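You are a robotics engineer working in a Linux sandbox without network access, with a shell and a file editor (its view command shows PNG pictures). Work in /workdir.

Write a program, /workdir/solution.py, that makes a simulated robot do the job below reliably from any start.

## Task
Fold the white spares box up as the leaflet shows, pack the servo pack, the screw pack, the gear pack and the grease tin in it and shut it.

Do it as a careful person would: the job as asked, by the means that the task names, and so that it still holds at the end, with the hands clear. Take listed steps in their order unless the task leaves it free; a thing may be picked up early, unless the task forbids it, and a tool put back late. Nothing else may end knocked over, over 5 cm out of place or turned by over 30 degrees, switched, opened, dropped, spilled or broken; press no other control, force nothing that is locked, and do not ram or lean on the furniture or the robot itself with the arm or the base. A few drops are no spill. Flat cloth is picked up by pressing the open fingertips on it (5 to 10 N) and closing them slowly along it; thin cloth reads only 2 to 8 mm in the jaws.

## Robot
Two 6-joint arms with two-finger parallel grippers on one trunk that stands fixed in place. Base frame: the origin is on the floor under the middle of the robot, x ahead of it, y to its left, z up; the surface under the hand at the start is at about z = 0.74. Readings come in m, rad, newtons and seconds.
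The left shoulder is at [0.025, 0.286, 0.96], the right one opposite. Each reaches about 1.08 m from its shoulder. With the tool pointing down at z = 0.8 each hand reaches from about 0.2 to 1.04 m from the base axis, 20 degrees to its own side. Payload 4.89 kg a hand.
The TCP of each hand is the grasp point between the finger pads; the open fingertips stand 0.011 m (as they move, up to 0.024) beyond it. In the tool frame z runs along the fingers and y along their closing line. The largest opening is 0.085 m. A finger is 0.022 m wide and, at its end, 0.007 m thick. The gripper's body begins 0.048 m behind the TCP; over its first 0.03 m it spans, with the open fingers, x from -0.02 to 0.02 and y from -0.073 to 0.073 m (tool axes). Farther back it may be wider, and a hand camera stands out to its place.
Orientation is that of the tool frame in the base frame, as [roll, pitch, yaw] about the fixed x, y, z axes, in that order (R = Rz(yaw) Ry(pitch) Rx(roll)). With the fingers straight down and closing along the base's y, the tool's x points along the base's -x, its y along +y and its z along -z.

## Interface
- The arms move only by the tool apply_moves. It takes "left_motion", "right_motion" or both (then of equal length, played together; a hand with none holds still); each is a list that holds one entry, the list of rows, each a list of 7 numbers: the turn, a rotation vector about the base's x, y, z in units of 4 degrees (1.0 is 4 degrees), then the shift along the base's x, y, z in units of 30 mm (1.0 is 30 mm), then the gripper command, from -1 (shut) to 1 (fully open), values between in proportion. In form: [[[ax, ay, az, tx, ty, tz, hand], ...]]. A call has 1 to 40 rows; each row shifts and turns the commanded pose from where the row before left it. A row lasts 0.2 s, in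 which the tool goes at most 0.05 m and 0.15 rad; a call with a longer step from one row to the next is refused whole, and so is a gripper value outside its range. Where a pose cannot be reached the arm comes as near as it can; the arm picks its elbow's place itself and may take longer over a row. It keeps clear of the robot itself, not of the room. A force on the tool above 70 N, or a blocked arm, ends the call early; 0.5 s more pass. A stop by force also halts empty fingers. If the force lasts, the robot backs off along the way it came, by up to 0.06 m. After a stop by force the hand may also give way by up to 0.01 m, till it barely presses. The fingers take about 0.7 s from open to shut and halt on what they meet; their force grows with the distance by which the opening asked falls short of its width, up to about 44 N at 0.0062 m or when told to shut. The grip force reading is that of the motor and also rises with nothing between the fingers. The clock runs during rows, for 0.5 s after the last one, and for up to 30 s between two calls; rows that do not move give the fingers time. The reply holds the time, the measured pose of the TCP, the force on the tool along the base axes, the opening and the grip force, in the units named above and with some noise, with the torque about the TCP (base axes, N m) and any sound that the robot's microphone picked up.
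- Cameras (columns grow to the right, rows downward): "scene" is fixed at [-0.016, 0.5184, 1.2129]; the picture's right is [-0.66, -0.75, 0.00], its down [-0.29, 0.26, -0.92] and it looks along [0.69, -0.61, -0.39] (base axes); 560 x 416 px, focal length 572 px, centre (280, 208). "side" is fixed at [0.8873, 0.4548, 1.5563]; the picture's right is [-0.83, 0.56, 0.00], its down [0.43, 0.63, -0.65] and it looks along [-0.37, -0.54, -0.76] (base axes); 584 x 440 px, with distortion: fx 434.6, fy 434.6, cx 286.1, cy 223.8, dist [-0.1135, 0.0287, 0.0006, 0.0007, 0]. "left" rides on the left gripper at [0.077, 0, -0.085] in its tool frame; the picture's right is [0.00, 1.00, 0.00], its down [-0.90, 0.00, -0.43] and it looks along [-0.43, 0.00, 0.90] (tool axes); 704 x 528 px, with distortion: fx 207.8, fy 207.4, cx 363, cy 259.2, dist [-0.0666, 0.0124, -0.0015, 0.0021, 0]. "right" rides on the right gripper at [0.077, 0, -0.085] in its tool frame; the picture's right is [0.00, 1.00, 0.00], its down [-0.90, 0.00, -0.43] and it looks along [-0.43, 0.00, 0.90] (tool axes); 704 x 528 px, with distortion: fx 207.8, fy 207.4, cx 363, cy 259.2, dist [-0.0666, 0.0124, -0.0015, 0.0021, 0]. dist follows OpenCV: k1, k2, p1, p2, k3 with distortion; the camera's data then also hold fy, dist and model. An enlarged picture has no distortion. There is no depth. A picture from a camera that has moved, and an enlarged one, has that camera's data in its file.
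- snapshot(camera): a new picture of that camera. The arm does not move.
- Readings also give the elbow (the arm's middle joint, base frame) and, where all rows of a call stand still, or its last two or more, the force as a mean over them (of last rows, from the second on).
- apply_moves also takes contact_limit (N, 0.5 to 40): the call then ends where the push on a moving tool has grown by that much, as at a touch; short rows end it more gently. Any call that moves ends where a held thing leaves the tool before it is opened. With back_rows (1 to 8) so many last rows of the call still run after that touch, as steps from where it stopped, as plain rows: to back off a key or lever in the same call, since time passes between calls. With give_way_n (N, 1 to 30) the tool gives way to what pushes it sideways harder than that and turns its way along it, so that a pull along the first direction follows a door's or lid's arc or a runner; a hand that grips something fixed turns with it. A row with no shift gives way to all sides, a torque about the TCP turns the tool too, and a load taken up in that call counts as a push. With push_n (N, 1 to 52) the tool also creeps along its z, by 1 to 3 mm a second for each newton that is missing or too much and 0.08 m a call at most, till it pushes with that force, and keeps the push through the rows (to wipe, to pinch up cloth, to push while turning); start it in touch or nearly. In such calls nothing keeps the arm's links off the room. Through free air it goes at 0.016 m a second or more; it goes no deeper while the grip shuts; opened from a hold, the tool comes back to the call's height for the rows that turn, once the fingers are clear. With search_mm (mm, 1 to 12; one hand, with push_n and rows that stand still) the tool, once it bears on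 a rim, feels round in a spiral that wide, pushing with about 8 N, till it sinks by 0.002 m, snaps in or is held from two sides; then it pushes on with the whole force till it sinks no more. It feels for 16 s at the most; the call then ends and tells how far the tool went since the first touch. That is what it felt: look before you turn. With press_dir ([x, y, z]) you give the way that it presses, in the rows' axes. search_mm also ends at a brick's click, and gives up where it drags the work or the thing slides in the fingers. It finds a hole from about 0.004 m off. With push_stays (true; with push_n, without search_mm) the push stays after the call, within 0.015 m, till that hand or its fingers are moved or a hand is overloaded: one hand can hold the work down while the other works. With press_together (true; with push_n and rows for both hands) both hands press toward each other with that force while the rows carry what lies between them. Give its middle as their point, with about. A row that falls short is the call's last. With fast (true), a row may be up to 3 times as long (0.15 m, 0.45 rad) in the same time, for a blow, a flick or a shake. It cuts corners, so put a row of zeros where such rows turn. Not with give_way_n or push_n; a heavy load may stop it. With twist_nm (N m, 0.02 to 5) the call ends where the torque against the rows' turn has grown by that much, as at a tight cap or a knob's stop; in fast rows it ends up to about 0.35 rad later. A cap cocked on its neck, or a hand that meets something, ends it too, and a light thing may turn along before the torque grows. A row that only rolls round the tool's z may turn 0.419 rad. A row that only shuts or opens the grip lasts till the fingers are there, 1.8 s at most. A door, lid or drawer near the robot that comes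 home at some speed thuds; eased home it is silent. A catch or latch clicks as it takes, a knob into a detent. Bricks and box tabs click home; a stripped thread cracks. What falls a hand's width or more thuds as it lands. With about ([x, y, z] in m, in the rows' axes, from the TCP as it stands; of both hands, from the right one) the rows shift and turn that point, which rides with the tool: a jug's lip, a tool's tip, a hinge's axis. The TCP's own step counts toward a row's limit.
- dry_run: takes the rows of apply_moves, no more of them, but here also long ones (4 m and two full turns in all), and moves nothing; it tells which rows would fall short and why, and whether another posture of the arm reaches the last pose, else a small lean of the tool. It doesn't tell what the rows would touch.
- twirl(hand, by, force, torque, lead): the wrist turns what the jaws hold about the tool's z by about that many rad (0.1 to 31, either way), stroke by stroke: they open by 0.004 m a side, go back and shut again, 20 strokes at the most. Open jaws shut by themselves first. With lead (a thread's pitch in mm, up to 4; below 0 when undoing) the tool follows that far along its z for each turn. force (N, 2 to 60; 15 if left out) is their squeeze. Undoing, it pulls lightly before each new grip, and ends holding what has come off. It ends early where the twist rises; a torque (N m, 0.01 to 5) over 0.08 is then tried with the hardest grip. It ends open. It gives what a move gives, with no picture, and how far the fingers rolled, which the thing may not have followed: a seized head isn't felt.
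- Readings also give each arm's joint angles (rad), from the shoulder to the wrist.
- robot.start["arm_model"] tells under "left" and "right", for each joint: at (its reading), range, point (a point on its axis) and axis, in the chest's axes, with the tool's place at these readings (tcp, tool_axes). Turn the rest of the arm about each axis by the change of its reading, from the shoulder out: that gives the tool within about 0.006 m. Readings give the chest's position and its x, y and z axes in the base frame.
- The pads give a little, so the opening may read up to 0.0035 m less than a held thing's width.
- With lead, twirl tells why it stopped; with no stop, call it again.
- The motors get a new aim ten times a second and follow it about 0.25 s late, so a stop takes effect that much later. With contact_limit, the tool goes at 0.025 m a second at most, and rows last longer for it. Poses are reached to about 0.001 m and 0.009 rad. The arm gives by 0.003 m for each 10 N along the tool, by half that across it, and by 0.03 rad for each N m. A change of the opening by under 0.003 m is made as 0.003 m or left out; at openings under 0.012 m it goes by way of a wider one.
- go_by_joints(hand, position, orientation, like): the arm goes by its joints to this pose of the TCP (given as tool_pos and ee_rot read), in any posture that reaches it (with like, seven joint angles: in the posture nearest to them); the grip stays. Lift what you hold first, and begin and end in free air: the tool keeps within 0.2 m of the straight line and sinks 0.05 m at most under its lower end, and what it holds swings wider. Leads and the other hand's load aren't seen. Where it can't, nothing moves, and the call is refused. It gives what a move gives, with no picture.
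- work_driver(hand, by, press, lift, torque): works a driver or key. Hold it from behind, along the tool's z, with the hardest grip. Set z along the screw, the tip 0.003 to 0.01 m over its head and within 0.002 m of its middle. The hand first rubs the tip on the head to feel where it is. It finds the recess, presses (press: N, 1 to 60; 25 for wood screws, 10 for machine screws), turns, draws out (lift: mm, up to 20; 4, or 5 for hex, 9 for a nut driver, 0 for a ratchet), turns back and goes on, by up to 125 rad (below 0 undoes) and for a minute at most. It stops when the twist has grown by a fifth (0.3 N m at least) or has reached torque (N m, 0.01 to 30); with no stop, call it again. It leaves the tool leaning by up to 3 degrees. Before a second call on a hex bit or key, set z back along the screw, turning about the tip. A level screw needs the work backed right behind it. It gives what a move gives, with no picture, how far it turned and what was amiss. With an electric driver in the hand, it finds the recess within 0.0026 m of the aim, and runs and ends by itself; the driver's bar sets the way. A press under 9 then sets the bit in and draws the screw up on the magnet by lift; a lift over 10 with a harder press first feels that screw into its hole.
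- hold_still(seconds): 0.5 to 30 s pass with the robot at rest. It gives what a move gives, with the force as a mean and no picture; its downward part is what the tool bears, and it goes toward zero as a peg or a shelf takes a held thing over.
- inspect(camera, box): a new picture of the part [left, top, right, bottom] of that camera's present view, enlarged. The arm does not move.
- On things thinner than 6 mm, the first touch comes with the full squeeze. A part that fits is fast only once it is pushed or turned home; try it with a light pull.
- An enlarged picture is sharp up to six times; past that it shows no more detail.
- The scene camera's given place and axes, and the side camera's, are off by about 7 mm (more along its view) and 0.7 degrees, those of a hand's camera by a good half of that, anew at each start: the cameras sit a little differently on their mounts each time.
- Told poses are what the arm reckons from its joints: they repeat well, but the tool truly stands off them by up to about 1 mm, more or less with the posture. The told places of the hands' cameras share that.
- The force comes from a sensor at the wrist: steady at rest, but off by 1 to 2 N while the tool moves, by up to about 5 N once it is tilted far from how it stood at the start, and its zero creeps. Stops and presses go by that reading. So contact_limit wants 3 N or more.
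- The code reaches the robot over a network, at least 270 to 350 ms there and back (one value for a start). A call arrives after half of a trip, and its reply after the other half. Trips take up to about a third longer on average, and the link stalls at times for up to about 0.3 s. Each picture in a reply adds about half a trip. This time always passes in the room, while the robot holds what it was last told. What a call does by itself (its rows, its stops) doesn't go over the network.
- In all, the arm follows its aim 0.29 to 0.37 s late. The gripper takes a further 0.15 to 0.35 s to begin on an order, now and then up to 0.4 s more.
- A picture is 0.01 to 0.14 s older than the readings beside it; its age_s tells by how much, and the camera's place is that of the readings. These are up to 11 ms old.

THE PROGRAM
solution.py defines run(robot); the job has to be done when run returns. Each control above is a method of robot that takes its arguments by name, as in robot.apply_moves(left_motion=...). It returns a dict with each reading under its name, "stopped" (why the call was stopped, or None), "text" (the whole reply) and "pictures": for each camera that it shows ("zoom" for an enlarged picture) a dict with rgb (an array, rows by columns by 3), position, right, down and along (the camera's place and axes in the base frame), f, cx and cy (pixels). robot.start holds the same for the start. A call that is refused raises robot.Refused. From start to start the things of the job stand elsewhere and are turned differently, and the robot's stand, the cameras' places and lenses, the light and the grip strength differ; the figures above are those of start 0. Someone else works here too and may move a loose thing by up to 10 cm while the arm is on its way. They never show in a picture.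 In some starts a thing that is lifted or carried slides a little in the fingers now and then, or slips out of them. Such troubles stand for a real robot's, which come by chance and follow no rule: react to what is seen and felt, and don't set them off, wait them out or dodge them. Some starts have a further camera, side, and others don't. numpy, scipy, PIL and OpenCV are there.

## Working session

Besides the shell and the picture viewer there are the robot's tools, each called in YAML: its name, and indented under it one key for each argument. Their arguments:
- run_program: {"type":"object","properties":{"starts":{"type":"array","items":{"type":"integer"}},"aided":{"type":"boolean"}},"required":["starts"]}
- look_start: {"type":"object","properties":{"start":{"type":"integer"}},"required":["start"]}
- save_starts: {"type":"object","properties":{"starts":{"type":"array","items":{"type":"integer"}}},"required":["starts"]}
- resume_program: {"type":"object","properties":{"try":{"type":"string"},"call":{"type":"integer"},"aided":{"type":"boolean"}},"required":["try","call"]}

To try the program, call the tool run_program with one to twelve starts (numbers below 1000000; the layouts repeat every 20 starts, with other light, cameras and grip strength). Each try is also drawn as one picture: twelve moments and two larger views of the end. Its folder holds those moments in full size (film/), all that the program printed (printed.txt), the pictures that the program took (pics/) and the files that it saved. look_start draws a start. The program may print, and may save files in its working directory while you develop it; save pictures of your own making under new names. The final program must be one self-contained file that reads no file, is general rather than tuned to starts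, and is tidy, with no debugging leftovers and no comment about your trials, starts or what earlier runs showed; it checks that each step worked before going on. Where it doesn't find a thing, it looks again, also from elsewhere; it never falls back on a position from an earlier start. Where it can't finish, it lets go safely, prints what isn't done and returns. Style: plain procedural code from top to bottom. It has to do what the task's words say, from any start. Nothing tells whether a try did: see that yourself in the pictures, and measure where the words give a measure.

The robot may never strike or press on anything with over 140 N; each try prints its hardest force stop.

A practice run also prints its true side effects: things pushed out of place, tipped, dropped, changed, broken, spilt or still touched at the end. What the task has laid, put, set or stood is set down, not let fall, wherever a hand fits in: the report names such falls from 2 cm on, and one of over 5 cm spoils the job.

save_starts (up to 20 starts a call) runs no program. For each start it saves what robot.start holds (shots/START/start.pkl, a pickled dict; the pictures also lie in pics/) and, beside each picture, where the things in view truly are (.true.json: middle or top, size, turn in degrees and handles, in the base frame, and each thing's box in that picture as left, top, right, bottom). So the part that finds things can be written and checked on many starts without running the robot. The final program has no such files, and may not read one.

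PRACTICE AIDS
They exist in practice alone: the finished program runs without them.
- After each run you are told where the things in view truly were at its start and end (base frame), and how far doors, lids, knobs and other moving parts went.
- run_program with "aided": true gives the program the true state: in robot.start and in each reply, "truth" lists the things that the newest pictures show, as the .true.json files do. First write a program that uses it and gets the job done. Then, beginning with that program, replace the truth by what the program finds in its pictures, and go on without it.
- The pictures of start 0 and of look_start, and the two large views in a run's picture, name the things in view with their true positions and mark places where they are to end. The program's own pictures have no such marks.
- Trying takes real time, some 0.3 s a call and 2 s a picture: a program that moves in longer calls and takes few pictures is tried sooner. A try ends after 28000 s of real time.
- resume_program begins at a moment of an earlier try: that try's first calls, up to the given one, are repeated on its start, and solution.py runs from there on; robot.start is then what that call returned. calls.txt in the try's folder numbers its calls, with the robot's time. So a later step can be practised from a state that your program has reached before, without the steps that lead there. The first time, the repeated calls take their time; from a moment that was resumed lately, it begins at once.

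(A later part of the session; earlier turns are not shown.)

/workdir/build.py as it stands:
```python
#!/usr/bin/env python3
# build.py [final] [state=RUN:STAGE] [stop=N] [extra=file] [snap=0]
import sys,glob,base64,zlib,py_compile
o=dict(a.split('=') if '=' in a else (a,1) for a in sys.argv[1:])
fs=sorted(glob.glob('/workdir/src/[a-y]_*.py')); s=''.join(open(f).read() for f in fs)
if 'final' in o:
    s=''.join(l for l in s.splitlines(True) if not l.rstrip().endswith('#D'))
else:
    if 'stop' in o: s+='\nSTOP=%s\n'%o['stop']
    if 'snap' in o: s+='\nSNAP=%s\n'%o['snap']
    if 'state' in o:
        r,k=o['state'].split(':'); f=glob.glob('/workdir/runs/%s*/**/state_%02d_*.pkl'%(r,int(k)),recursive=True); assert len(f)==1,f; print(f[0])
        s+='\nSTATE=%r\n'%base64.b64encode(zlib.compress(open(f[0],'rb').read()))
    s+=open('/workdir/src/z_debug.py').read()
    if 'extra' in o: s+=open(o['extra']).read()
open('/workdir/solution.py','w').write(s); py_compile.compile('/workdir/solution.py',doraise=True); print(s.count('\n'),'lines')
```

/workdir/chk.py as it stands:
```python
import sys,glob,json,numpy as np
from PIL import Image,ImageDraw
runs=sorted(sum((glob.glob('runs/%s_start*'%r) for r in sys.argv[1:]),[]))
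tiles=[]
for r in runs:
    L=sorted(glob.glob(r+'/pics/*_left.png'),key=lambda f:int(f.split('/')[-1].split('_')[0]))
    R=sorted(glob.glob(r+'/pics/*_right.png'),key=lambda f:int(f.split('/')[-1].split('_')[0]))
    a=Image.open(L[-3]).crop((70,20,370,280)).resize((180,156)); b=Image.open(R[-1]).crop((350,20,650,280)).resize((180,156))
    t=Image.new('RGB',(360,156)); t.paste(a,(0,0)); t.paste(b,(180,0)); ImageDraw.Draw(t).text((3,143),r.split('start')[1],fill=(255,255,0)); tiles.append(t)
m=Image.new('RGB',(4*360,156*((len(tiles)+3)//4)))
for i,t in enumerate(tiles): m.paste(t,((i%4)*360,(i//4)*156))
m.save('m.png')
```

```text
truly, parts that move: white spares box left lid wing turns from 90 (shut) to 0 (open) degrees: 0 at the start, 0 to 126.9 on the way, 88.8 at the end; white spares box left back ear turns from 90 (shut) to 0 (open) degrees: 0 at the start, -50 to 153 on the way, 89.4 at the end; white spares box lid turns from 90 (shut) to 0 (open) degrees: -0 at the start, -0.1 to 92.4 on the way, 92.4 at the end; white spares box lid flap turns from 90 (shut) to 0 (open) degrees: 0 at the start, 0 to 105.6 on the way, 87.2 at the end; white spares box back wall turns from 90 (shut) to 0 (open) degrees: -0 at the start, -1.1 to 90.5 on the way, 87.5 at the end; white spares box left side turns from 90 (shut) to 0 (open) degrees: -0 at the start, -0 to 153.9 on the way, 89.5 at the end; white spares box right front ear turns from 90 (shut) to 0 (open) degrees: -0 at the start, -42.8 to 153.2 on the way, 89.6 at the end; white spares box right lid wing turns from 90 (shut) to 0 (open) degrees: 0 at the start, 0 to 122.4 on the way, 88.8 at the end
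The box is folded, packed and shut.

start 123: the program ran to its end; ended at 881 s after 313 calls; force stops 0; side effects: none; picture: runs/068_start123/film.png
truly, at the start (base frame, m): white spares box middle [0.588, -0.056, 0.741], turned -117.0 degrees; servo pack middle [0.754, 0.147, 0.75], turned -164.0 degrees; white spares box inside top [0.589, -0.057, 0.743], turned -117.0 degrees; screw pack middle [0.535, -0.331, 0.748], turned 112.0 degrees; gear pack middle [0.563, 0.272, 0.748], turned 88.0 degrees; grease tin middle [0.564, -0.265, 0.748], turned 177.0 degrees; turntable middle [0.67, -0.515, 0.766], turned -90.0 degrees; ring bearing middle [0.55, -0.485, 0.745], turned -90.0 degrees; white spares box right lid wing middle [0.698, -0.219, 0.741], turned to 0.0 degrees (shut 90.0, open 0.0); base motor middle [0.54, -0.57, 0.755], turned -90.0 degrees; white spares box right back ear middle [0.617, -0.191, 0.741], turned to 0.0 degrees (shut 90.0, open 0.0); large servo middle [0.725, -0.605, 0.76], turned -90.0 degrees; white spares box left front ear middle [0.558, 0.079, 0.741], turned to -0.0 degrees (shut 90.0, open 0.0); white spares box left side middle [0.636, 0.04, 0.741], turned to -0.0 degrees (shut 90.0, open 0.0); white spares box right side middle [0.54, -0.152, 0.741], turned to -0.0 degrees (shut 90.0, open 0.0); white spares box left back ear middle [0.714, 0.0, 0.741], turned to 0.0 degrees (shut 90.0, open 0.0)
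truly, at the end (base frame, m): white spares box middle [0.523, 0.051, 0.741], turned -90.0 degrees; servo pack middle [0.501, 0.084, 0.753], turned -89.0 degrees; white spares box inside top [0.524, 0.051, 0.743], turned -90.0 degrees; screw pack middle [0.546, 0.082, 0.751], turned 90.0 degrees; gear pack middle [0.504, 0.02, 0.751], turned 90.0 degrees; grease tin middle [0.545, 0.017, 0.751], turned 176.0 degrees; white spares box right back ear middle [0.581, -0.002, 0.767], turned to 89.5 degrees (shut 90.0, open 0.0); white spares box left back ear middle [0.581, 0.104, 0.767], turned to 89.4 degrees (shut 90.0, open 0.0); white spares box left lid wing middle [0.527, 0.129, 0.774], turned to 88.2 degrees (shut 90.0, open 0.0); white spares box right lid wing middle [0.527, -0.026, 0.774], turned to 88.8 degrees (shut 90.0, open 0.0); white spares box left side middle [0.523, 0.133, 0.767], turned to 89.2 degrees (shut 90.0, open 0.0); white spares box right side middle [0.522, -0.031, 0.767], turned to 89.2 degrees (shut 90.0, open 0.0); white spares box lid middle [0.53, 0.051, 0.793], turned to 92.4 degrees (shut 90.0, open 0.0); white spares box back wall middle [0.585, 0.051, 0.767], turned to 87.5 degrees (shut 90.0, open 0.0); white spares box left front ear middle [0.464, 0.104, 0.767], turned to 89.6 degrees (shut 90.0, open 0.0); white spares box right front ear middle [0.464, -0.001, 0.767], turned to 89.6 degrees (shut 90.0, open 0.0)
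truly, parts that move: white spares box right lid wing turns from 90 (shut) to 0 (open) degrees: 0 at the start, 0 to 121.3 on the way, 88.8 at the end; white spares box right back ear turns from 90 (shut) to 0 (open) degrees: 0 at the start, -34.4 to 151.8 on the way, 89.5 at the end; white spares box left front ear turns from 90 (shut) to 0 (open) degrees: -0 at the start, -44.2 to 153.1 on the way, 89.6 at the end; white spares box left side turns from 90 (shut) to 0 (open) degrees: -0 at the start, -0 to 152.4 on the way, 89.2 at the end; white spares box right side turns from 90 (shut) to 0 (open) degrees: -0 at the start, -0 to 149.9 on the way, 89.2 at the end; white spares box left back ear turns from 90 (shut) to 0 (open) degrees: 0 at the start, -44.6 to 153.2 on the way, 89.4 at the end; white spares box back wall turns from 90 (shut) to 0 (open) degrees: -0 at the start, -1 to 90.5 on the way, 87.5 at the end; white spares box right front ear turns from 90 (shut) to 0 (open) degrees: -0 at the start, -34 to 150.3 on the way, 89.6 at the end
The box is folded, packed and shut.

start 124: the program ran to its end; ended at 885 s after 312 calls; force stops 0; side effects: none; picture: runs/068_start124/film.png
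truly, at the start (base frame, m): white spares box middle [0.596, 0.051, 0.741], turned -87.0 degrees; servo pack middle [0.601, 0.328, 0.75], turned -13.0 degrees; white spares box inside top [0.598, 0.051, 0.743], turned -87.0 degrees; screw pack middle [0.611, -0.167, 0.748], turned -134.0 degrees; gear pack middle [0.594, 0.233, 0.748], turned -25.0 degrees; grease tin middle [0.792, -0.188, 0.748], turned -159.0 degrees; white spares box left front ear middle [0.504, 0.154, 0.741], turned to -0.0 degrees (shut 90.0, open 0.0); white spares box right side middle [0.601, -0.056, 0.741], turned to -0.0 degrees (shut 90.0, open 0.0); white spares box right back ear middle [0.688, -0.052, 0.741], turned to 0.0 degrees (shut 90.0, open 0.0); white spares box left side middle [0.592, 0.158, 0.741], turned to -0.0 degrees (shut 90.0, open 0.0); white spares box right front ear middle [0.514, -0.06, 0.741], turned to -0.0 degrees (shut 90.0, open 0.0); white spares box right lid wing middle [0.773, -0.037, 0.741], turned to 0.0 degrees (shut 90.0, open 0.0); white spares box left back ear middle [0.678, 0.161, 0.741], turned to 0.0 degrees (shut 90.0, open 0.0); white spares box back wall middle [0.684, 0.055, 0.741], turned to -0.0 degrees (shut 90.0, open 0.0); ring bearing middle [0.55, -0.385, 0.745], turned -90.0 degrees; turntable middle [0.67, -0.415, 0.766], turned -90.0 degrees
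truly, at the end (base frame, m): white spares box middle [0.526, 0.047, 0.741], turned -89.0 degrees; servo pack middle [0.503, 0.079, 0.753], turned -88.0 degrees; white spares box inside top [0.528, 0.047, 0.743], turned -89.0 degrees; screw pack middle [0.55, 0.078, 0.751], turned -89.0 degrees; gear pack middle [0.504, 0.013, 0.751], turned 91.0 degrees; grease tin middle [0.549, 0.014, 0.751], turned -158.0 degrees; white spares box right back ear middle [0.586, -0.006, 0.767], turned to 89.4 degrees (shut 90.0, open 0.0); white spares box left back ear middle [0.584, 0.101, 0.767], turned to 89.4 degrees (shut 90.0, open 0.0); white spares box right lid wing middle [0.532, -0.031, 0.775], turned to 88.4 degrees (shut 90.0, open 0.0); white spares box left lid wing middle [0.529, 0.124, 0.775], turned to 88.3 degrees (shut 90.0, open 0.0); white spares box right side middle [0.528, -0.035, 0.767], turned to 89.2 degrees (shut 90.0, open 0.0); white spares box left side middle [0.525, 0.129, 0.767], turned to 89.2 degrees (shut 90.0, open 0.0); white spares box lid middle [0.534, 0.047, 0.793], turned to 91.6 degrees (shut 90.0, open 0.0); white spares box back wall middle [0.589, 0.048, 0.767], turned to 87.4 degrees (shut 90.0, open 0.0); white spares box right front ear middle [0.469, -0.007, 0.767], turned to 89.6 degrees (shut 90.0, open 0.0); white spares box left front ear middle [0.467, 0.098, 0.767], turned to 89.6 degrees (shut 90.0, open 0.0)
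truly, parts that move: white spares box left front ear turns from 90 (shut) to 0 (open) degrees: -0 at the start, -44.3 to 152.1 on the way, 89.6 at the end; white spares box right side turns from 90 (shut) to 0 (open) degrees: -0 at the start, -0 to 152.5 on the way, 89.2 at the end; white spares box right back ear turns from 90 (shut) to 0 (open) degrees: 0 at the start, -44.9 to 152.4 on the way, 89.4 at the end; white spares box left side turns from 90 (shut) to 0 (open) degrees: -0 at the start, -0 to 152.4 on the way, 89.2 at the end; white spares box right front ear turns from 90 (shut) to 0 (open) degrees: -0 at the start, -44.5 to 152.1 on the way, 89.6 at the end; white spares box right lid wing turns from 90 (shut) to 0 (open) degrees: 0 at the start, 0 to 119.7 on the way, 88.4 at the end; white spares box left back ear turns from 90 (shut) to 0 (open) degrees: 0 at the start, -44.7 to 152.6 on the way, 89.4 at the end; white spares box back wall turns from 90 (shut) to 0 (open) degrees: -0 at the start, -0.7 to 90.5 on the way, 87.4 at the end
The box is folded, packed and shut.

start 125: the program ran to its end; ended at 967 s after 344 calls; force stops 0; side effects: none; picture: runs/068_start125/film.png
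truly, at the start (base frame, m): white spares box middle [0.66, 0.072, 0.741], turned -72.0 degrees; servo pack middle [0.683, 0.345, 0.75], turned 20.0 degrees; white spares box inside top [0.662, 0.072, 0.743], turned -72.0 degrees; screw pack middle [0.572, -0.14, 0.748], turned -67.0 degrees; gear pack middle [0.51, 0.227, 0.748], turned 13.0 degrees; grease tin middle [0.744, -0.197, 0.748], turned -71.0 degrees; white spares box right front ear middle [0.611, -0.058, 0.741], turned to -0.0 degrees (shut 90.0, open 0.0); white spares box inner wall middle [0.523, 0.026, 0.741], turned to -0.0 degrees (shut 90.0, open 0.0); white spares box wall top middle [0.55, 0.035, 0.741], turned to -0.0 degrees (shut 90.0, open 0.0); white spares box front wall middle [0.577, 0.044, 0.741], turned to -0.0 degrees (shut 90.0, open 0.0); white spares box right side middle [0.694, -0.03, 0.741], turned to -0.0 degrees (shut 90.0, open 0.0); white spares box left side middle [0.626, 0.173, 0.741], turned to -0.0 degrees (shut 90.0, open 0.0); white spares box left front ear middle [0.543, 0.146, 0.741], turned to -0.0 degrees (shut 90.0, open 0.0); white spares box left back ear middle [0.709, 0.2, 0.741], turned to 0.0 degrees (shut 90.0, open 0.0); white spares box right back ear middle [0.776, -0.003, 0.741], turned to 0.0 degrees (shut 90.0, open 0.0); white spares box left lid wing middle [0.793, 0.217, 0.741], turned to 0.0 degrees (shut 90.0, open 0.0)
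truly, at the end (base frame, m): white spares box middle [0.544, 0.05, 0.741], turned -89.0 degrees; servo pack middle [0.519, 0.082, 0.753], turned -88.0 degrees; white spares box inside top [0.546, 0.05, 0.743], turned -89.0 degrees; screw pack middle [0.567, 0.081, 0.751], turned -89.0 degrees; gear pack middle [0.522, 0.018, 0.751], turned 90.0 degrees; grease tin middle [0.566, 0.017, 0.751], turned -71.0 degrees; white spares box left back ear middle [0.602, 0.104, 0.767], turned to 89.4 degrees (shut 90.0, open 0.0); white spares box right back ear middle [0.603, -0.002, 0.767], turned to 89.4 degrees (shut 90.0, open 0.0); white spares box right lid wing middle [0.549, -0.027, 0.774], turned to 88.3 degrees (shut 90.0, open 0.0); white spares box left lid wing middle [0.547, 0.128, 0.774], turned to 88.1 degrees (shut 90.0, open 0.0); white spares box right side middle [0.545, -0.032, 0.767], turned to 89.3 degrees (shut 90.0, open 0.0); white spares box left side middle [0.543, 0.132, 0.767], turned to 89.3 degrees (shut 90.0, open 0.0); white spares box lid middle [0.551, 0.05, 0.793], turned to 92.4 degrees (shut 90.0, open 0.0); white spares box back wall middle [0.607, 0.051, 0.767], turned to 87.5 degrees (shut 90.0, open 0.0); white spares box right front ear middle [0.486, -0.003, 0.767], turned to 89.6 degrees (shut 90.0, open 0.0); white spares box left front ear middle [0.485, 0.102, 0.767], turned to 89.6 degrees (shut 90.0, open 0.0)
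truly, parts that move: white spares box right front ear turns from 90 (shut) to 0 (open) degrees: -0 at the start, -40.2 to 151.3 on the way, 89.6 at the end; white spares box inner wall turns from 90 (shut) to 0 (open) degrees: -0 at the start, -0.3 to 109.6 on the way, 90 at the end; white spares box wall top turns from 90 (shut) to 0 (open) degrees: -0 at the start, -0.5 to 89.4 on the way, 89.2 at the end; white spares box front wall turns from 90 (shut) to 0 (open) degrees: -0 at the start, -0.1 to 90.5 on the way, 89.4 at the end; white spares box right side turns from 90 (shut) to 0 (open) degrees: -0 at the start, -0 to 151.4 on the way, 89.3 at the end; white spares box left side turns from 90 (shut) to 0 (open) degrees: -0 at the start, -0 to 152.7 on the way, 89.3 at the end; white spares box left front ear turns from 90 (shut) to 0 (open) degrees: -0 at the start, -45.3 to 152.6 on the way, 89.6 at the end; white spares box left back ear turns from 90 (shut) to 0 (open) degrees: 0 at the start, -45.7 to 152.5 on the way, 89.4 at the end
Not done: shut the lid (the lid does not stay shut).

start 126: the program ran to its end; ended at 873 s after 300 calls; force stops 0; side effects: none; picture: runs/068_start126/film.png
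truly, at the start (base frame, m): white spares box middle [0.518, 0.015, 0.741], turned -84.0 degrees; servo pack middle [0.478, 0.298, 0.75], turned -94.0 degrees; white spares box inside top [0.52, 0.015, 0.743], turned -84.0 degrees; screw pack middle [0.461, -0.191, 0.748], turned -69.0 degrees; gear pack middle [0.757, 0.278, 0.748], turned 91.0 degrees; grease tin middle [0.619, -0.185, 0.748], turned -33.0 degrees; white spares box right back ear middle [0.616, -0.082, 0.741], turned to 0.0 degrees (shut 90.0, open 0.0); white spares box right side middle [0.53, -0.091, 0.741], turned to -0.0 degrees (shut 90.0, open 0.0); white spares box right front ear middle [0.443, -0.101, 0.741], turned to -0.0 degrees (shut 90.0, open 0.0); white spares box right lid wing middle [0.7, -0.061, 0.741], turned to 0.0 degrees (shut 90.0, open 0.0); white spares box left lid wing middle [0.679, 0.129, 0.741], turned to 0.0 degrees (shut 90.0, open 0.0); white spares box left back ear middle [0.593, 0.131, 0.741], turned to 0.0 degrees (shut 90.0, open 0.0); white spares box back wall middle [0.605, 0.025, 0.741], turned to -0.0 degrees (shut 90.0, open 0.0); white spares box lid middle [0.686, 0.034, 0.741], turned to -0.0 degrees (shut 90.0, open 0.0); white spares box front wall middle [0.431, 0.006, 0.741], turned to -0.0 degrees (shut 90.0, open 0.0); white spares box left side middle [0.506, 0.122, 0.741], turned to -0.0 degrees (shut 90.0, open 0.0)
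truly, at the end (base frame, m): white spares box middle [0.525, 0.052, 0.741], turned -89.0 degrees; servo pack middle [0.503, 0.084, 0.753], turned -88.0 degrees; white spares box inside top [0.527, 0.052, 0.743], turned -89.0 degrees; screw pack middle [0.547, 0.081, 0.751], turned -90.0 degrees; gear pack middle [0.504, 0.018, 0.751], turned 90.0 degrees; grease tin middle [0.548, 0.019, 0.751], turned -32.0 degrees; white spares box left back ear middle [0.583, 0.105, 0.767], turned to 89.4 degrees (shut 90.0, open 0.0); white spares box right back ear middle [0.584, -0.001, 0.767], turned to 89.5 degrees (shut 90.0, open 0.0); white spares box left lid wing middle [0.529, 0.129, 0.774], turned to 88.2 degrees (shut 90.0, open 0.0); white spares box right lid wing middle [0.53, -0.026, 0.774], turned to 88.3 degrees (shut 90.0, open 0.0); white spares box left side middle [0.524, 0.133, 0.767], turned to 89.3 degrees (shut 90.0, open 0.0); white spares box right side middle [0.526, -0.03, 0.767], turned to 89.3 degrees (shut 90.0, open 0.0); white spares box lid middle [0.532, 0.052, 0.793], turned to 92.4 degrees (shut 90.0, open 0.0); white spares box back wall middle [0.588, 0.052, 0.767], turned to 87.5 degrees (shut 90.0, open 0.0); white spares box left front ear middle [0.466, 0.104, 0.767], turned to 89.6 degrees (shut 90.0, open 0.0); white spares box right front ear middle [0.467, -0.002, 0.767], turned to 89.6 degrees (shut 90.0, open 0.0)
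truly, parts that move: white spares box right back ear turns from 90 (shut) to 0 (open) degrees: 0 at the start, -32.9 to 151.2 on the way, 89.5 at the end; white spares box right side turns from 90 (shut) to 0 (open) degrees: -0 at the start, -0 to 149.5 on the way, 89.3 at the end; white spares box right front ear turns from 90 (shut) to 0 (open) degrees: -0 at the start, -32.5 to 151.6 on the way, 89.6 at the end; white spares box right lid wing turns from 90 (shut) to 0 (open) degrees: 0 at the start, 0 to 117.6 on the way, 88.3 at the end; white spares box left lid wing turns from 90 (shut) to 0 (open) degrees: 0 at the start, 0 to 120.1 on the way, 88.2 at the end; white spares box left back ear turns from 90 (shut) to 0 (open) degrees: 0 at the start, -44.3 to 151 on the way, 89.4 at the end; white spares box back wall turns from 90 (shut) to 0 (open) degrees: -0 at the start, -0.5 to 90.5 on the way, 87.5 at the end; white spares box lid turns from 90 (shut) to 0 (open) degrees: -0 at the start, -0.1 to 92.4 on the way, 92.4 at the end
The box is folded, packed and shut.

start 127: the program ran to its end; ended at 927 s after 323 calls; force stops 0; side effects: none; picture: runs/068_start127/film.png
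truly, at the start (base frame, m): white spares box middle [0.566, -0.079, 0.741], turned -111.0 degrees; servo pack middle [0.617, 0.159, 0.75], turned 99.0 degrees; white spares box inside top [0.567, -0.08, 0.743], turned -111.0 degrees; screw pack middle [0.497, -0.27, 0.748], turned 113.0 degrees; gear pack middle [0.517, 0.126, 0.748], turned -24.0 degrees; grease tin middle [0.595, -0.279, 0.748], turned 96.0 degrees; white spares box left side middle [0.605, 0.02, 0.741], turned to -0.0 degrees (shut 90.0, open 0.0); white spares box left front ear middle [0.523, 0.052, 0.741], turned to -0.0 degrees (shut 90.0, open 0.0); white spares box right back ear middle [0.607, -0.211, 0.741], turned to 0.0 degrees (shut 90.0, open 0.0); white spares box left back ear middle [0.685, -0.012, 0.741], turned to 0.0 degrees (shut 90.0, open 0.0); white spares box right side middle [0.526, -0.179, 0.741], turned to -0.0 degrees (shut 90.0, open 0.0); white spares box right lid wing middle [0.691, -0.231, 0.741], turned to 0.0 degrees (shut 90.0, open 0.0); white spares box right front ear middle [0.445, -0.147, 0.741], turned to -0.0 degrees (shut 90.0, open 0.0); white spares box back wall middle [0.647, -0.111, 0.741], turned to -0.0 degrees (shut 90.0, open 0.0); box leaflet middle [0.914, -0.033, 0.883], turned -91.0 degrees; white spares box left lid wing middle [0.761, -0.053, 0.741], turned to 0.0 degrees (shut 90.0, open 0.0)
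truly, at the end (base frame, m): white spares box middle [0.522, 0.046, 0.741], turned -89.0 degrees; servo pack middle [0.5, 0.078, 0.753], turned 92.0 degrees; white spares box inside top [0.523, 0.046, 0.743], turned -89.0 degrees; screw pack middle [0.545, 0.076, 0.751], turned 91.0 degrees; gear pack middle [0.5, 0.013, 0.751], turned -89.0 degrees; grease tin middle [0.545, 0.013, 0.751], turned 98.0 degrees; white spares box left back ear middle [0.579, 0.1, 0.767], turned to 89.4 degrees (shut 90.0, open 0.0); white spares box right back ear middle [0.581, -0.006, 0.767], turned to 89.4 degrees (shut 90.0, open 0.0); white spares box right lid wing middle [0.527, -0.032, 0.774], turned to 87.9 degrees (shut 90.0, open 0.0); white spares box left lid wing middle [0.525, 0.124, 0.774], turned to 88.2 degrees (shut 90.0, open 0.0); white spares box right side middle [0.523, -0.036, 0.767], turned to 89.7 degrees (shut 90.0, open 0.0); white spares box left side middle [0.521, 0.128, 0.767], turned to 89.2 degrees (shut 90.0, open 0.0); white spares box lid middle [0.529, 0.046, 0.793], turned to 92.4 degrees (shut 90.0, open 0.0); white spares box back wall middle [0.584, 0.047, 0.767], turned to 87.5 degrees (shut 90.0, open 0.0); white spares box right front ear middle [0.464, -0.007, 0.767], turned to 89.6 degrees (shut 90.0, open 0.0); white spares box left front ear middle [0.463, 0.098, 0.767], turned to 89.6 degrees (shut 90.0, open 0.0)
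truly, parts that move: white spares box left side turns from 90 (shut) to 0 (open) degrees: -0 at the start, -0 to 151.2 on the way, 89.2 at the end; white spares box left front ear turns from 90 (shut) to 0 (open) degrees: -0 at the start, -39.5 to 152 on the way, 89.6 at the end; white spares box right back ear turns from 90 (shut) to 0 (open) degrees: 0 at the start, -44.4 to 153.8 on the way, 89.4 at the end; white spares box left back ear turns from 90 (shut) to 0 (open) degrees: 0 at the start, -39.9 to 152.1 on the way, 89.4 at the end; white spares box right side turns from 90 (shut) to 0 (open) degrees: -0 at the start, -0 to 152.4 on the way, 89.7 at the end; white spares box right lid wing turns from 90 (shut) to 0 (open) degrees: 0 at the start, 0 to 121.2 on the way, 87.9 at the end; white spares box right front ear turns from 90 (shut) to 0 (open) degrees: -0 at the start, -44 to 152.7 on the way, 89.6 at the end; white spares box back wall turns from 90 (shut) to 0 (open) degrees: -0 at the start, -0.8 to 90.5 on the way, 87.5 at the end
The box is folded, packed and shut.

start 128: the program ran to its end; ended at 928 s after 332 calls; force stops 0; side effects: none; picture: runs/068_start128/film.png
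truly, at the start (base frame, m): white spares box middle [0.578, 0.034, 0.741], turned -57.0 degrees; servo pack middle [0.532, 0.259, 0.75], turned -170.0 degrees; white spares box inside top [0.579, 0.034, 0.743], turned -57.0 degrees; screw pack middle [0.502, -0.236, 0.748], turned -50.0 degrees; gear pack middle [0.701, 0.315, 0.748], turned 55.0 degrees; grease tin middle [0.418, -0.159, 0.748], turned -2.0 degrees; white spares box left back ear middle [0.592, 0.17, 0.741], turned to 0.0 degrees (shut 90.0, open 0.0); white spares box right front ear middle [0.562, -0.104, 0.741], turned to -0.0 degrees (shut 90.0, open 0.0); white spares box left lid wing middle [0.67, 0.207, 0.741], turned to 0.0 degrees (shut 90.0, open 0.0); white spares box right side middle [0.636, -0.057, 0.741], turned to -0.0 degrees (shut 90.0, open 0.0); white spares box left side middle [0.519, 0.124, 0.741], turned to -0.0 degrees (shut 90.0, open 0.0); white spares box front wall middle [0.504, -0.014, 0.741], turned to -0.0 degrees (shut 90.0, open 0.0); white spares box wall top middle [0.48, -0.029, 0.741], turned to -0.0 degrees (shut 90.0, open 0.0); white spares box inner wall middle [0.456, -0.045, 0.741], turned to -0.0 degrees (shut 90.0, open 0.0); white spares box right back ear middle [0.708, -0.009, 0.741], turned to 0.0 degrees (shut 90.0, open 0.0); white spares box back wall middle [0.651, 0.081, 0.741], turned to -0.0 degrees (shut 90.0, open 0.0)
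truly, at the end (base frame, m): white spares box middle [0.527, 0.043, 0.741], turned -90.0 degrees; servo pack middle [0.503, 0.072, 0.753], turned -89.0 degrees; white spares box inside top [0.528, 0.043, 0.743], turned -90.0 degrees; screw pack middle [0.549, 0.073, 0.751], turned -90.0 degrees; gear pack middle [0.504, 0.008, 0.751], turned 90.0 degrees; grease tin middle [0.548, 0.01, 0.751], turned -3.0 degrees; white spares box left back ear middle [0.585, 0.097, 0.767], turned to 89.4 degrees (shut 90.0, open 0.0); white spares box right back ear middle [0.585, -0.01, 0.767], turned to 89.4 degrees (shut 90.0, open 0.0); white spares box left lid wing middle [0.53, 0.12, 0.774], turned to 88.3 degrees (shut 90.0, open 0.0); white spares box right lid wing middle [0.531, -0.035, 0.774], turned to 88.3 degrees (shut 90.0, open 0.0); white spares box left side middle [0.526, 0.125, 0.767], turned to 89.2 degrees (shut 90.0, open 0.0); white spares box right side middle [0.527, -0.039, 0.767], turned to 89.2 degrees (shut 90.0, open 0.0); white spares box lid middle [0.534, 0.043, 0.793], turned to 92.1 degrees (shut 90.0, open 0.0); white spares box back wall middle [0.589, 0.043, 0.767], turned to 87.5 degrees (shut 90.0, open 0.0); white spares box left front ear middle [0.468, 0.095, 0.767], turned to 89.6 degrees (shut 90.0, open 0.0); white spares box right front ear middle [0.469, -0.01, 0.767], turned to 89.6 degrees (shut 90.0, open 0.0)
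truly, parts that move: white spares box left back ear turns from 90 (shut) to 0 (open) degrees: 0 at the start, -37.2 to 151.1 on the way, 89.4 at the end; white spares box right front ear turns from 90 (shut) to 0 (open) degrees: -0 at the start, -35.7 to 152 on the way, 89.6 at the end; white spares box left lid wing turns from 90 (shut) to 0 (open) degrees: 0 at the start, 0 to 120.4 on the way, 88.3 at the end; white spares box right side turns from 90 (shut) to 0 (open) degrees: -0 at the start, -0 to 150.3 on the way, 89.2 at the end; white spares box left side turns from 90 (shut) to 0 (open) degrees: -0 at the start, -0 to 150.5 on the way, 89.2 at the end; white spares box front wall turns from 90 (shut) to 0 (open) degrees: -0 at the start, -0 to 90.5 on the way, 89.4 at the end; white spares box wall top turns from 90 (shut) to 0 (open) degrees: -0 at the start, -0 to 91.3 on the way, 87.9 at the end; white spares box inner wall turns from 90 (shut) to 0 (open) degrees: -0 at the start, -0 to 121.2 on the way, 91.2 at the end
The box is folded, packed and shut.

start 129: the program ran to its end; ended at 893 s after 323 calls; force stops 0; side effects: none; picture: runs/068_start129/film.png
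truly, at the start (base frame, m): white spares box middle [0.561, -0.042, 0.741], turned -76.0 degrees; servo pack middle [0.404, 0.194, 0.75], turned 105.0 degrees; white spares box inside top [0.562, -0.042, 0.743], turned -76.0 degrees; screw pack middle [0.42, -0.263, 0.748], turned -115.0 degrees; gear pack middle [0.562, 0.161, 0.748], turned -43.0 degrees; grease tin middle [0.413, -0.343, 0.748], turned 119.0 degrees; white spares box left back ear middle [0.619, 0.083, 0.741], turned to 0.0 degrees (shut 90.0, open 0.0); white spares box left lid wing middle [0.705, 0.092, 0.741], turned to 0.0 degrees (shut 90.0, open 0.0); white spares box right front ear middle [0.502, -0.167, 0.741], turned to -0.0 degrees (shut 90.0, open 0.0); white spares box right side middle [0.587, -0.146, 0.741], turned to -0.0 degrees (shut 90.0, open 0.0); white spares box left side middle [0.535, 0.062, 0.741], turned to -0.0 degrees (shut 90.0, open 0.0); ring bearing middle [0.5, -0.485, 0.745], turned -90.0 degrees; turntable middle [0.62, -0.515, 0.766], turned -90.0 degrees; white spares box right back ear middle [0.671, -0.125, 0.741], turned to 0.0 degrees (shut 90.0, open 0.0); white spares box back wall middle [0.645, -0.021, 0.741], turned to -0.0 degrees (shut 90.0, open 0.0); white spares box lid middle [0.725, -0.001, 0.741], turned to -0.0 degrees (shut 90.0, open 0.0)
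truly, at the end (base frame, m): white spares box middle [0.523, 0.048, 0.741], turned -91.0 degrees; servo pack middle [0.502, 0.078, 0.753], turned 89.0 degrees; white spares box inside top [0.524, 0.048, 0.743], turned -91.0 degrees; screw pack middle [0.548, 0.075, 0.751], turned -92.0 degrees; gear pack middle [0.501, 0.014, 0.751], turned 89.0 degrees; grease tin middle [0.545, 0.017, 0.751], turned 118.0 degrees; white spares box right back ear middle [0.58, -0.007, 0.767], turned to 89.4 degrees (shut 90.0, open 0.0); white spares box left back ear middle [0.583, 0.1, 0.767], turned to 89.4 degrees (shut 90.0, open 0.0); white spares box left lid wing middle [0.529, 0.125, 0.774], turned to 88.7 degrees (shut 90.0, open 0.0); white spares box right lid wing middle [0.525, -0.03, 0.774], turned to 88.2 degrees (shut 90.0, open 0.0); white spares box left side middle [0.525, 0.13, 0.767], turned to 89.3 degrees (shut 90.0, open 0.0); white spares box right side middle [0.521, -0.034, 0.767], turned to 89.3 degrees (shut 90.0, open 0.0); white spares box lid middle [0.53, 0.048, 0.793], turned to 92.4 degrees (shut 90.0, open 0.0); white spares box back wall middle [0.585, 0.046, 0.767], turned to 87.5 degrees (shut 90.0, open 0.0); white spares box left front ear middle [0.466, 0.102, 0.767], turned to 89.6 degrees (shut 90.0, open 0.0); white spares box right front ear middle [0.463, -0.003, 0.767], turned to 89.6 degrees (shut 90.0, open 0.0)
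truly, parts that move: white spares box left back ear turns from 90 (shut) to 0 (open) degrees: 0 at the start, -44.1 to 150.7 on the way, 89.4 at the end; white spares box left lid wing turns from 90 (shut) to 0 (open) degrees: 0 at the start, 0 to 123.4 on the way, 88.7 at the end; white spares box right front ear turns from 90 (shut) to 0 (open) degrees: -0 at the start, -45.1 to 151.4 on the way, 89.6 at the end; white spares box right side turns from 90 (shut) to 0 (open) degrees: -0 at the start, -0 to 152.6 on the way, 89.3 at the end; white spares box left side turns from 90 (shut) to 0 (open) degrees: -0 at the start, -0 to 152.2 on the way, 89.3 at the end; white spares box right back ear turns from 90 (shut) to 0 (open) degrees: 0 at the start, -45.5 to 153 on the way, 89.4 at the end; white spares box back wall turns from 90 (shut) to 0 (open) degrees: -0 at the start, -1 to 90.5 on the way, 87.5 at the end; white spares box lid turns from 90 (shut) to 0 (open) degrees: -0 at the start, -0.1 to 92.4 on the way, 92.4 at the end
The box is folded, packed and shut.
```

```bash
cd /workdir && ls runs/068_start125/pics | tail -20; tail -45 runs/068_start125/calls.txt | cut -c1-120; python3 chk.py 068
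```

```text
373_left.json
373_left.png
374_right.json
374_right.png
379_left.json
379_left.png
380_right.json
380_right.png
382_left.json
382_left.png
383_right.json
383_right.png
388_left.json
388_left.png
389_right.json
389_right.png
391_left.json
391_left.png
393_right.json
393_right.png
300 853.5 s apply_moves
301 855.1 s apply_moves
302 864.2 s apply_moves
303 866.4 s apply_moves
304 869.0 s apply_moves
305 869.4 s snapshot
306 873.7 s apply_moves
307 877.1 s apply_moves
308 880.6 s apply_moves
309 884.2 s apply_moves
310 885.6 s apply_moves
311 889.1 s apply_moves
312 891.3 s apply_moves
313 897.2 s apply_moves
314 899.5 s apply_moves
315 902.1 s apply_moves
316 906.7 s apply_moves
317 908.5 s apply_moves
318 912.7 s apply_moves
319 917.7 s apply_moves
320 918.0 s snapshot
321 918.5 s snapshot
322 921.2 s apply_moves
323 921.5 s snapshot
324 922.0 s snapshot
325 926.2 s apply_moves
326 928.8 s apply_moves
327 933.0 s apply_moves
328 937.1 s apply_moves
329 937.5 s snapshot
330 938.0 s snapshot
331 940.7 s apply_moves
332 941.1 s snapshot
333 941.7 s snapshot
334 945.8 s apply_moves
335 948.5 s apply_moves
336 953.0 s apply_moves
337 957.0 s apply_moves
338 957.4 s snapshot
339 957.9 s snapshot
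340 960.6 s apply_moves
341 960.9 s snapshot
342 961.5 s snapshot
343 964.4 s apply_moves
344 966.4 s apply_moves
```

View /workdir/m.png

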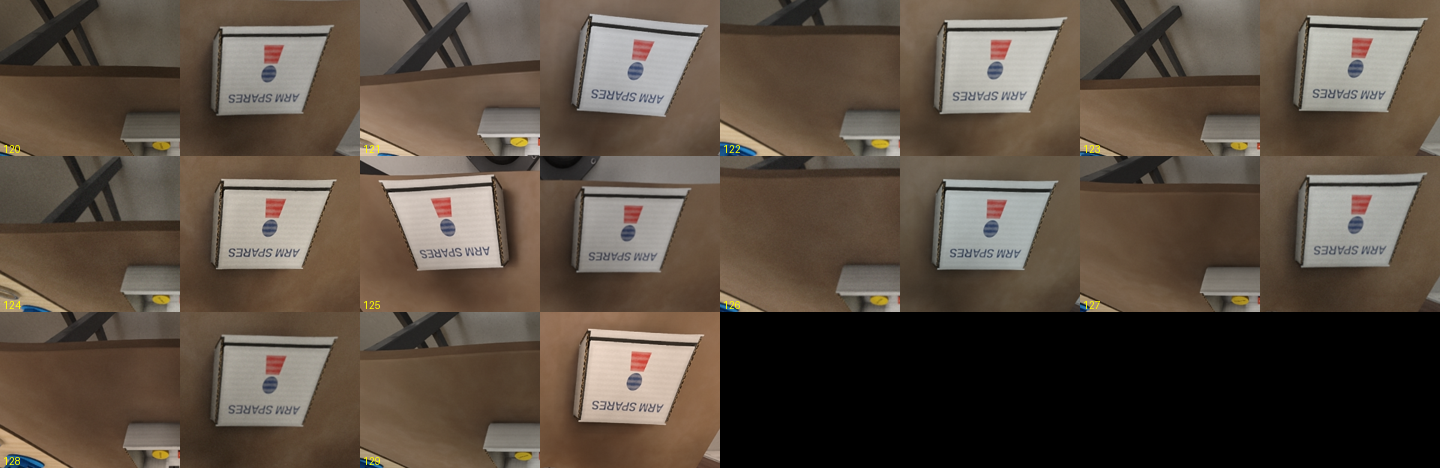

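```bash
cd /workdir && ./build.py snap=0 && cat src/z_debug.py
```

```text
1727 lines


import pickle, base64, zlib, time
np.set_printoptions(precision=1, suppress=True, linewidth=200)
DBG = {"calls": 0, "truth": {}}
STOP = globals().get("STOP", 99)
SHORT = {"floor": "fl", "front wall": "fw", "wall top": "wt", "inner wall": "iw", "back wall": "bw", "lid": "lid", "flap": "flap"}
for s, n in ((-1, "l"), (1, "r")):
    SHORT["side", s] = n + "s"; SHORT["wing", s] = n + "lw"; SHORT["ear", s, 1] = n + "be"; SHORT["ear", s, -1] = n + "fe"
import builtins
def print(*a):
    with open("log.txt", "a") as f: builtins.print(*a, file=f)
    if str(a[0]).startswith(("Not done", "The box", "The hands", "Trouble")): builtins.print(*a)
def dbg(*a): print(*[round(x, 1) if isinstance(x, float) else x for x in a])
class Spy:
    def __init__(self, robot): self.robot = robot; self.Refused = robot.Refused; self.start = robot.start
    def __getattr__(self, name):
        def call(**kw):
            DBG["calls"] += 1
            r = getattr(self.robot, name)(**kw)
            for t in r.get("truth") or []: DBG["truth"][t["name"].replace("white spares box ", "")] = t
            return r
        return call
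def dbg_reply(r):
    extra = [l for l in r["text"].split("\n") if "joints allow" not in l and not l.startswith(("left_", "right_", "chest", "time_s", "truth", "stopped in", "stops so far"))]
    if extra: print("  >> #%d" % DBG["calls"], " | ".join(extra)[:250])
    if r["stopped"]: print("  ## #%d" % DBG["calls"], r["stopped"][:200], "gaps %.1f %.1f" % (r["left_finger_gap"] * 1000, r["right_finger_gap"] * 1000), np.array(r["left_force"]))
def true_folds():
    return {"".join(w[0] for w in k.split()) if k not in ("lid", "lid flap") else k.split()[-1]: t["now"] for k, t in DBG["truth"].items() if "now" in t}
def true_box():
    T = DBG["truth"]; t = T.get("white spares box")
    if not t: return None
    A = [(0, 0)]; Q = [t["centre"][:2]]
    for k, p in {"left side": (-81.5, 0), "right side": (81.5, 0), "front wall": (0, -61.5), "back wall": (0, 61.5)}.items():
        if k in T: A.append(p); Q.append(T[k]["pivot"][:2])
    if "inside" in T: A.append((0, 1.5)); Q.append(T["inside"]["top"][:2])
    A = np.array(A); Q = np.array(Q) * 1000; best = None
    for y in np.arange(t["yaw"] - .5, t["yaw"] + .51, .05):
        c, s = cs(y); d = Q - A @ np.array([[c, s], [-s, c]]); e = d.var(0).sum() + (y - t["yaw"]) ** 2 * 0.2
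        if best is None or e < best[0]: best = (e, np.r_[d.mean(0), y])
    return best[1]
def dbg_look(seen, searching):
    T = true_folds(); b = true_box()
    e = "" if b is None else "err %s" % np.r_[to_box([*b[:2], 0])[:2], wrap(b[2] - S["box"][2])]
    print("#%d look" % DBG["calls"], S["box"], "%.2f" % seen, "searched" if searching else "", e,
          " ".join("%s=%.0f%s" % (SHORT[k], v, "(%.0f)" % T[SHORT[k]] if SHORT[k] in T else "") for k, v in S["folds"].items() if v != 0))
    DBG["truth"] = {}
def dbg_state(tag):
    if not globals().get("SNAP", True): return
    DBG["truth"] = {}
    cam = "side" if "side" in DBG.get("cams", {}) and tag in ("over", "27", "squeezed", "click") else "scene"
    pic = DBG["cams"][cam]; P = to_table((0, 0, 40)) / 1000 + [0, 0, .74]; d = P - pic["position"]; z = d @ pic["along"]
    u, v, s = pic["cx"] + pic["f"] * (d @ pic["right"]) / z, pic["cy"] + pic["f"] * (d @ pic["down"]) / z, 0.17 * pic["f"] / z
    h, w = pic["shape"]
    S["robot"].inspect(camera=cam, box=[int(max(0, u - s)), int(max(0, v - .75 * s)), int(min(w, u + s)), int(min(h, v + .75 * s))])
    T = true_folds(); b = true_box()
    e = "" if b is None else "box %s tilt %s" % (np.r_[to_box([*b[:2], 0])[:2], wrap(b[2] - S["box"][2])], DBG["truth"]["white spares box"].get("tilt"))
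    print("#%d" % DBG["calls"], tag, e, " ".join("%s=%.0f" % kv for kv in sorted(T.items()) if abs(kv[1]) > 1))
    DBG["truth"] = {}
def dbg_thing(name, place, *more):
    t = DBG["truth"].get(name)
    e = "" if t is None or place is None else "err %s" % np.r_[np.array(t["centre"][:2]) * 1000 - place[:2], (t["yaw"] - place[2] + 90) % 180 - 90]
    print("#%d  thing" % DBG["calls"], name, place, "%.2f" % S.get("score", 0), e, *more)
def dbg_things():
    for n, p in S["things"].items(): dbg_thing(n, p)
def dbg_save(k):
    pickle.dump((k, {a: b for a, b in S.items() if a not in ("robot", "reading", "miss", "edges")}, DBG), open("state_%02d_%03d.pkl" % (k, DBG["calls"]), "wb"))
def dbg_stage(step, *a):
    k = CUR["k"] = CUR["k"] + 1
    if k < CUR["first"]: return True
    if k == CUR["first"] and "TEST" in globals() and TEST(): CUR["first"] = 99; return True
    if k <= STOP: dbg_save(k)
    if k >= STOP: return True
    print("== stage", k, step.__name__, *a, "call", DBG["calls"], "t", S["reading"]["time_s"])
CUR = {"k": -1, "first": 0}
def dbg_resume():
    S["robot"] = Spy(S["robot"])
    if "STATE" not in globals():
        DBG["cams"] = {c: {**{k: v for k, v in p.items() if k != "rgb"}, "shape": p["rgb"].shape[:2]} for c, p in S["robot"].start["pictures"].items()}
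        return
    CUR["first"], state, d = pickle.loads(zlib.decompress(base64.b64decode(STATE))); S.update(state); DBG.update(d)
```

run_program:
  starts: [125]
  aided: true

```text
start 125: the program ran to its end; ended at 1010 s after 365 calls; force stops 0; side effects: none; picture: runs/069_start125/film.png
truly, at the start (base frame, m): white spares box middle [0.66, 0.072, 0.741], turned -72.0 degrees; servo pack middle [0.683, 0.345, 0.75], turned 20.0 degrees; white spares box inside top [0.662, 0.072, 0.743], turned -72.0 degrees; screw pack middle [0.572, -0.14, 0.748], turned -67.0 degrees; gear pack middle [0.51, 0.227, 0.748], turned 13.0 degrees; grease tin middle [0.744, -0.197, 0.748], turned -71.0 degrees; white spares box right front ear middle [0.611, -0.058, 0.741], turned to -0.0 degrees (shut 90.0, open 0.0); white spares box inner wall middle [0.523, 0.026, 0.741], turned to -0.0 degrees (shut 90.0, open 0.0); white spares box wall top middle [0.55, 0.035, 0.741], turned to -0.0 degrees (shut 90.0, open 0.0); white spares box front wall middle [0.577, 0.044, 0.741], turned to -0.0 degrees (shut 90.0, open 0.0); white spares box right side middle [0.694, -0.03, 0.741], turned to -0.0 degrees (shut 90.0, open 0.0); white spares box left side middle [0.626, 0.173, 0.741], turned to -0.0 degrees (shut 90.0, open 0.0); white spares box left front ear middle [0.543, 0.146, 0.741], turned to -0.0 degrees (shut 90.0, open 0.0); white spares box left back ear middle [0.709, 0.2, 0.741], turned to 0.0 degrees (shut 90.0, open 0.0); white spares box right back ear middle [0.776, -0.003, 0.741], turned to 0.0 degrees (shut 90.0, open 0.0); white spares box left lid wing middle [0.793, 0.217, 0.741], turned to 0.0 degrees (shut 90.0, open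 0.0)
truly, at the end (base frame, m): white spares box middle [0.544, 0.043, 0.741], turned -91.0 degrees; servo pack middle [0.522, 0.074, 0.753], turned -91.0 degrees; white spares box inside top [0.545, 0.043, 0.743], turned -91.0 degrees; screw pack middle [0.569, 0.073, 0.751], turned -91.0 degrees; gear pack middle [0.519, 0.01, 0.751], turned 90.0 degrees; grease tin middle [0.566, 0.01, 0.751], turned -72.0 degrees; white spares box right back ear middle [0.602, -0.01, 0.767], turned to 89.5 degrees (shut 90.0, open 0.0); white spares box left back ear middle [0.602, 0.096, 0.767], turned to 89.5 degrees (shut 90.0, open 0.0); white spares box left lid wing middle [0.548, 0.121, 0.774], turned to 89.1 degrees (shut 90.0, open 0.0); white spares box right lid wing middle [0.547, -0.034, 0.774], turned to 88.4 degrees (shut 90.0, open 0.0); white spares box left side middle [0.544, 0.125, 0.767], turned to 89.2 degrees (shut 90.0, open 0.0); white spares box right side middle [0.543, -0.038, 0.767], turned to 89.2 degrees (shut 90.0, open 0.0); white spares box lid middle [0.551, 0.043, 0.793], turned to 92.3 degrees (shut 90.0, open 0.0); white spares box back wall middle [0.606, 0.043, 0.767], turned to 87.5 degrees (shut 90.0, open 0.0); white spares box left front ear middle [0.486, 0.096, 0.767], turned to 89.6 degrees (shut 90.0, open 0.0); white spares box right front ear middle [0.485, -0.009, 0.767], turned to 89.6 degrees (shut 90.0, open 0.0)
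truly, parts that move: white spares box right front ear turns from 90 (shut) to 0 (open) degrees: -0 at the start, -38.8 to 151.1 on the way, 89.6 at the end; white spares box inner wall turns from 90 (shut) to 0 (open) degrees: -0 at the start, -0.4 to 113.7 on the way, 92.9 at the end; white spares box wall top turns from 90 (shut) to 0 (open) degrees: -0 at the start, -0.7 to 91.6 on the way, 86.3 at the end; white spares box front wall turns from 90 (shut) to 0 (open) degrees: -0 at the start, -0.1 to 90.5 on the way, 89.5 at the end; white spares box right side turns from 90 (shut) to 0 (open) degrees: -0 at the start, -0 to 151 on the way, 89.2 at the end; white spares box left side turns from 90 (shut) to 0 (open) degrees: -0 at the start, -0 to 153 on the way, 89.2 at the end; white spares box left front ear turns from 90 (shut) to 0 (open) degrees: -0 at the start, -46.4 to 151.8 on the way, 89.6 at the end; white spares box left back ear turns from 90 (shut) to 0 (open) degrees: 0 at the start, -46.8 to 153.5 on the way, 89.5 at the end
Trouble: the box seems to have been moved.
Not done: shut the lid (the lid does not stay shut).
```

```bash
cd /workdir && grep -n "work\|beyond\|confirm\|Trouble" runs/069_start125/log.txt | cut -c1-200; sed -n '/stage 18/,$p' runs/069_start125/log.txt | cut -c1-170; echo; grep -h "beyond" runs/067_start*/log.txt; grep -h -B1 "beyond" runs/067_start*/log.txt | grep look | cut -c1-40; ls runs/069_start125/*.pkl | tail -2; ls runs/069_start125/pics | tail -4
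```

```text
3:work [545.  40. -90.] [ 950.1  428.3 -455.1  303.7]
19:  confirm 0.80 [-0.1  0.  -0. ]
30:  confirm 0.90 [-0.2 -0.   0. ]
38:  confirm 0.88 [ 0.2  0.1 -0. ]
42:  confirm 0.86 [-0.1  0.   0. ]
48:  confirm 0.85 [ 0.1  0.3 -0. ]
75:  confirm 0.60 [ 0.9  0.4 -0.1]
81:  confirm 0.60 [ 0.4 -0.5  0.1]
87:  confirm 0.60 [ 1.2  0.1 -0.1]
121:  confirm 0.17 [1.  1.5 0.6]
122:Trouble: the box seems to have been moved.
129:  beyond [0.  7.4]
133:  beyond [0.  5.7]
137:  beyond [0.  5.6]
== stage 18 shut_lid call 311 t 874.5
  confirm 0.17 [1.  1.5 0.6]
Trouble: the box seems to have been moved.
#319 look [543.4  43.7 -90.3] 0.68  err [0.  0.7 0.2] fw=90(89) wt=83(87) iw=97(92) bw=32(33) lid=1(-0) flap=48(48) ls=95(89) llw=94(91) lfe=90(90) lbe=87(84) rs=94(89) r
  cover 0.67 [-0.4 -0.4 -0.4] 60.4
  in [-3.5  1.1 14.9]
  58 [-0.6  2.7  1.8]
  flush [ 0.2 -1.   3.1]
#342 look [543.4  43.6 -90.6] 0.59  err [0.3 0.2 0.1] fw=90(89) wt=90(86) iw=90(93) bw=88(88) lid=92(92) flap=90(87) ls=90(89) llw=90(89) lfe=90(90) lbe=90(90) rs=90(89) 
  beyond [0.  7.4]
#345 look [543.2  44.2 -90.7] 0.65  err [0.9 0.4 0.2] fw=90 wt=83 iw=97 bw=88(88) lid=94(92) flap=48 ls=95(89) llw=94(89) lfe=90(90) lbe=87(90) rs=94(89) rlw=93(88) rfe=9
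  flush [-0.4 -0.5  2.3]
#351 look [543.2  43.5 -90.6] 0.64  err [0.2 0.4 0.1] fw=90(89) wt=90(86) iw=90(93) bw=88(88) lid=92(92) flap=90(87) ls=90(89) llw=90(89) lfe=90(90) lbe=90(90) rs=90(89) 
  beyond [0.  5.7]
#354 look [543.2  44.2 -90.6] 0.66  err [0.8 0.4 0.1] fw=90 wt=83 iw=97 bw=88(88) lid=94(92) flap=48 ls=95(89) llw=94(89) lfe=90(90) lbe=87(90) rs=94(89) rlw=93(88) rfe=9
  flush [-1.3 -0.6  6.8]
#360 look [543.1  43.8 -90.6] 0.65  err [0.5 0.5 0.1] fw=90(90) wt=90(86) iw=90(93) bw=88(88) lid=92(92) flap=90(87) ls=90(89) llw=90(89) lfe=90(90) lbe=90(90) rs=90(89) 
  beyond [0.  5.6]
#363 look [542.9  44.  -90.7] 0.66  err [0.6 0.7 0.2] fw=90 wt=83 iw=97 bw=88(88) lid=94(92) flap=48 ls=95(89) llw=94(89) lfe=90(90) lbe=87(90) rs=94(89) rlw=93(88) rfe=9
Not done: shut the lid (the lid does not stay shut).

  beyond [0. 0.]
  beyond [0. 0.]
  beyond [0. 0.]
  beyond [0. 0.]
  beyond [0. 0.]
  beyond [0. 0.]
  beyond [0.5 0. ]
  beyond [0.8 0. ]
  beyond [0. 0.]
  beyond [0. 0.]
#311 look [528.8  43.  -90.3] 0.65  err 
#322 look [519.1  40.2 -88.6] 0.51  err 
#328 look [527.3  47.7 -89.3] 0.67  err 
#324 look [524.2  46.1 -90.7] 0.54  err 
#326 look [526.2  45.9 -91.2] 0.64  err 
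#321 look [525.8  46.1 -91.6] 0.55  err 
#351 look [525.6  38.7 -88.6] 0.57  err 
#344 look [525.5  32.3 -90.4] 0.44  err 
#356 look [525.4  47.1 -89.4] 0.64  err 
#320 look [526.6  48.  -87.3] 0.59  err 
runs/069_start125/state_17_298.pkl
runs/069_start125/state_18_311.pkl
414_left.json
414_left.png
415_right.json
415_right.png
```

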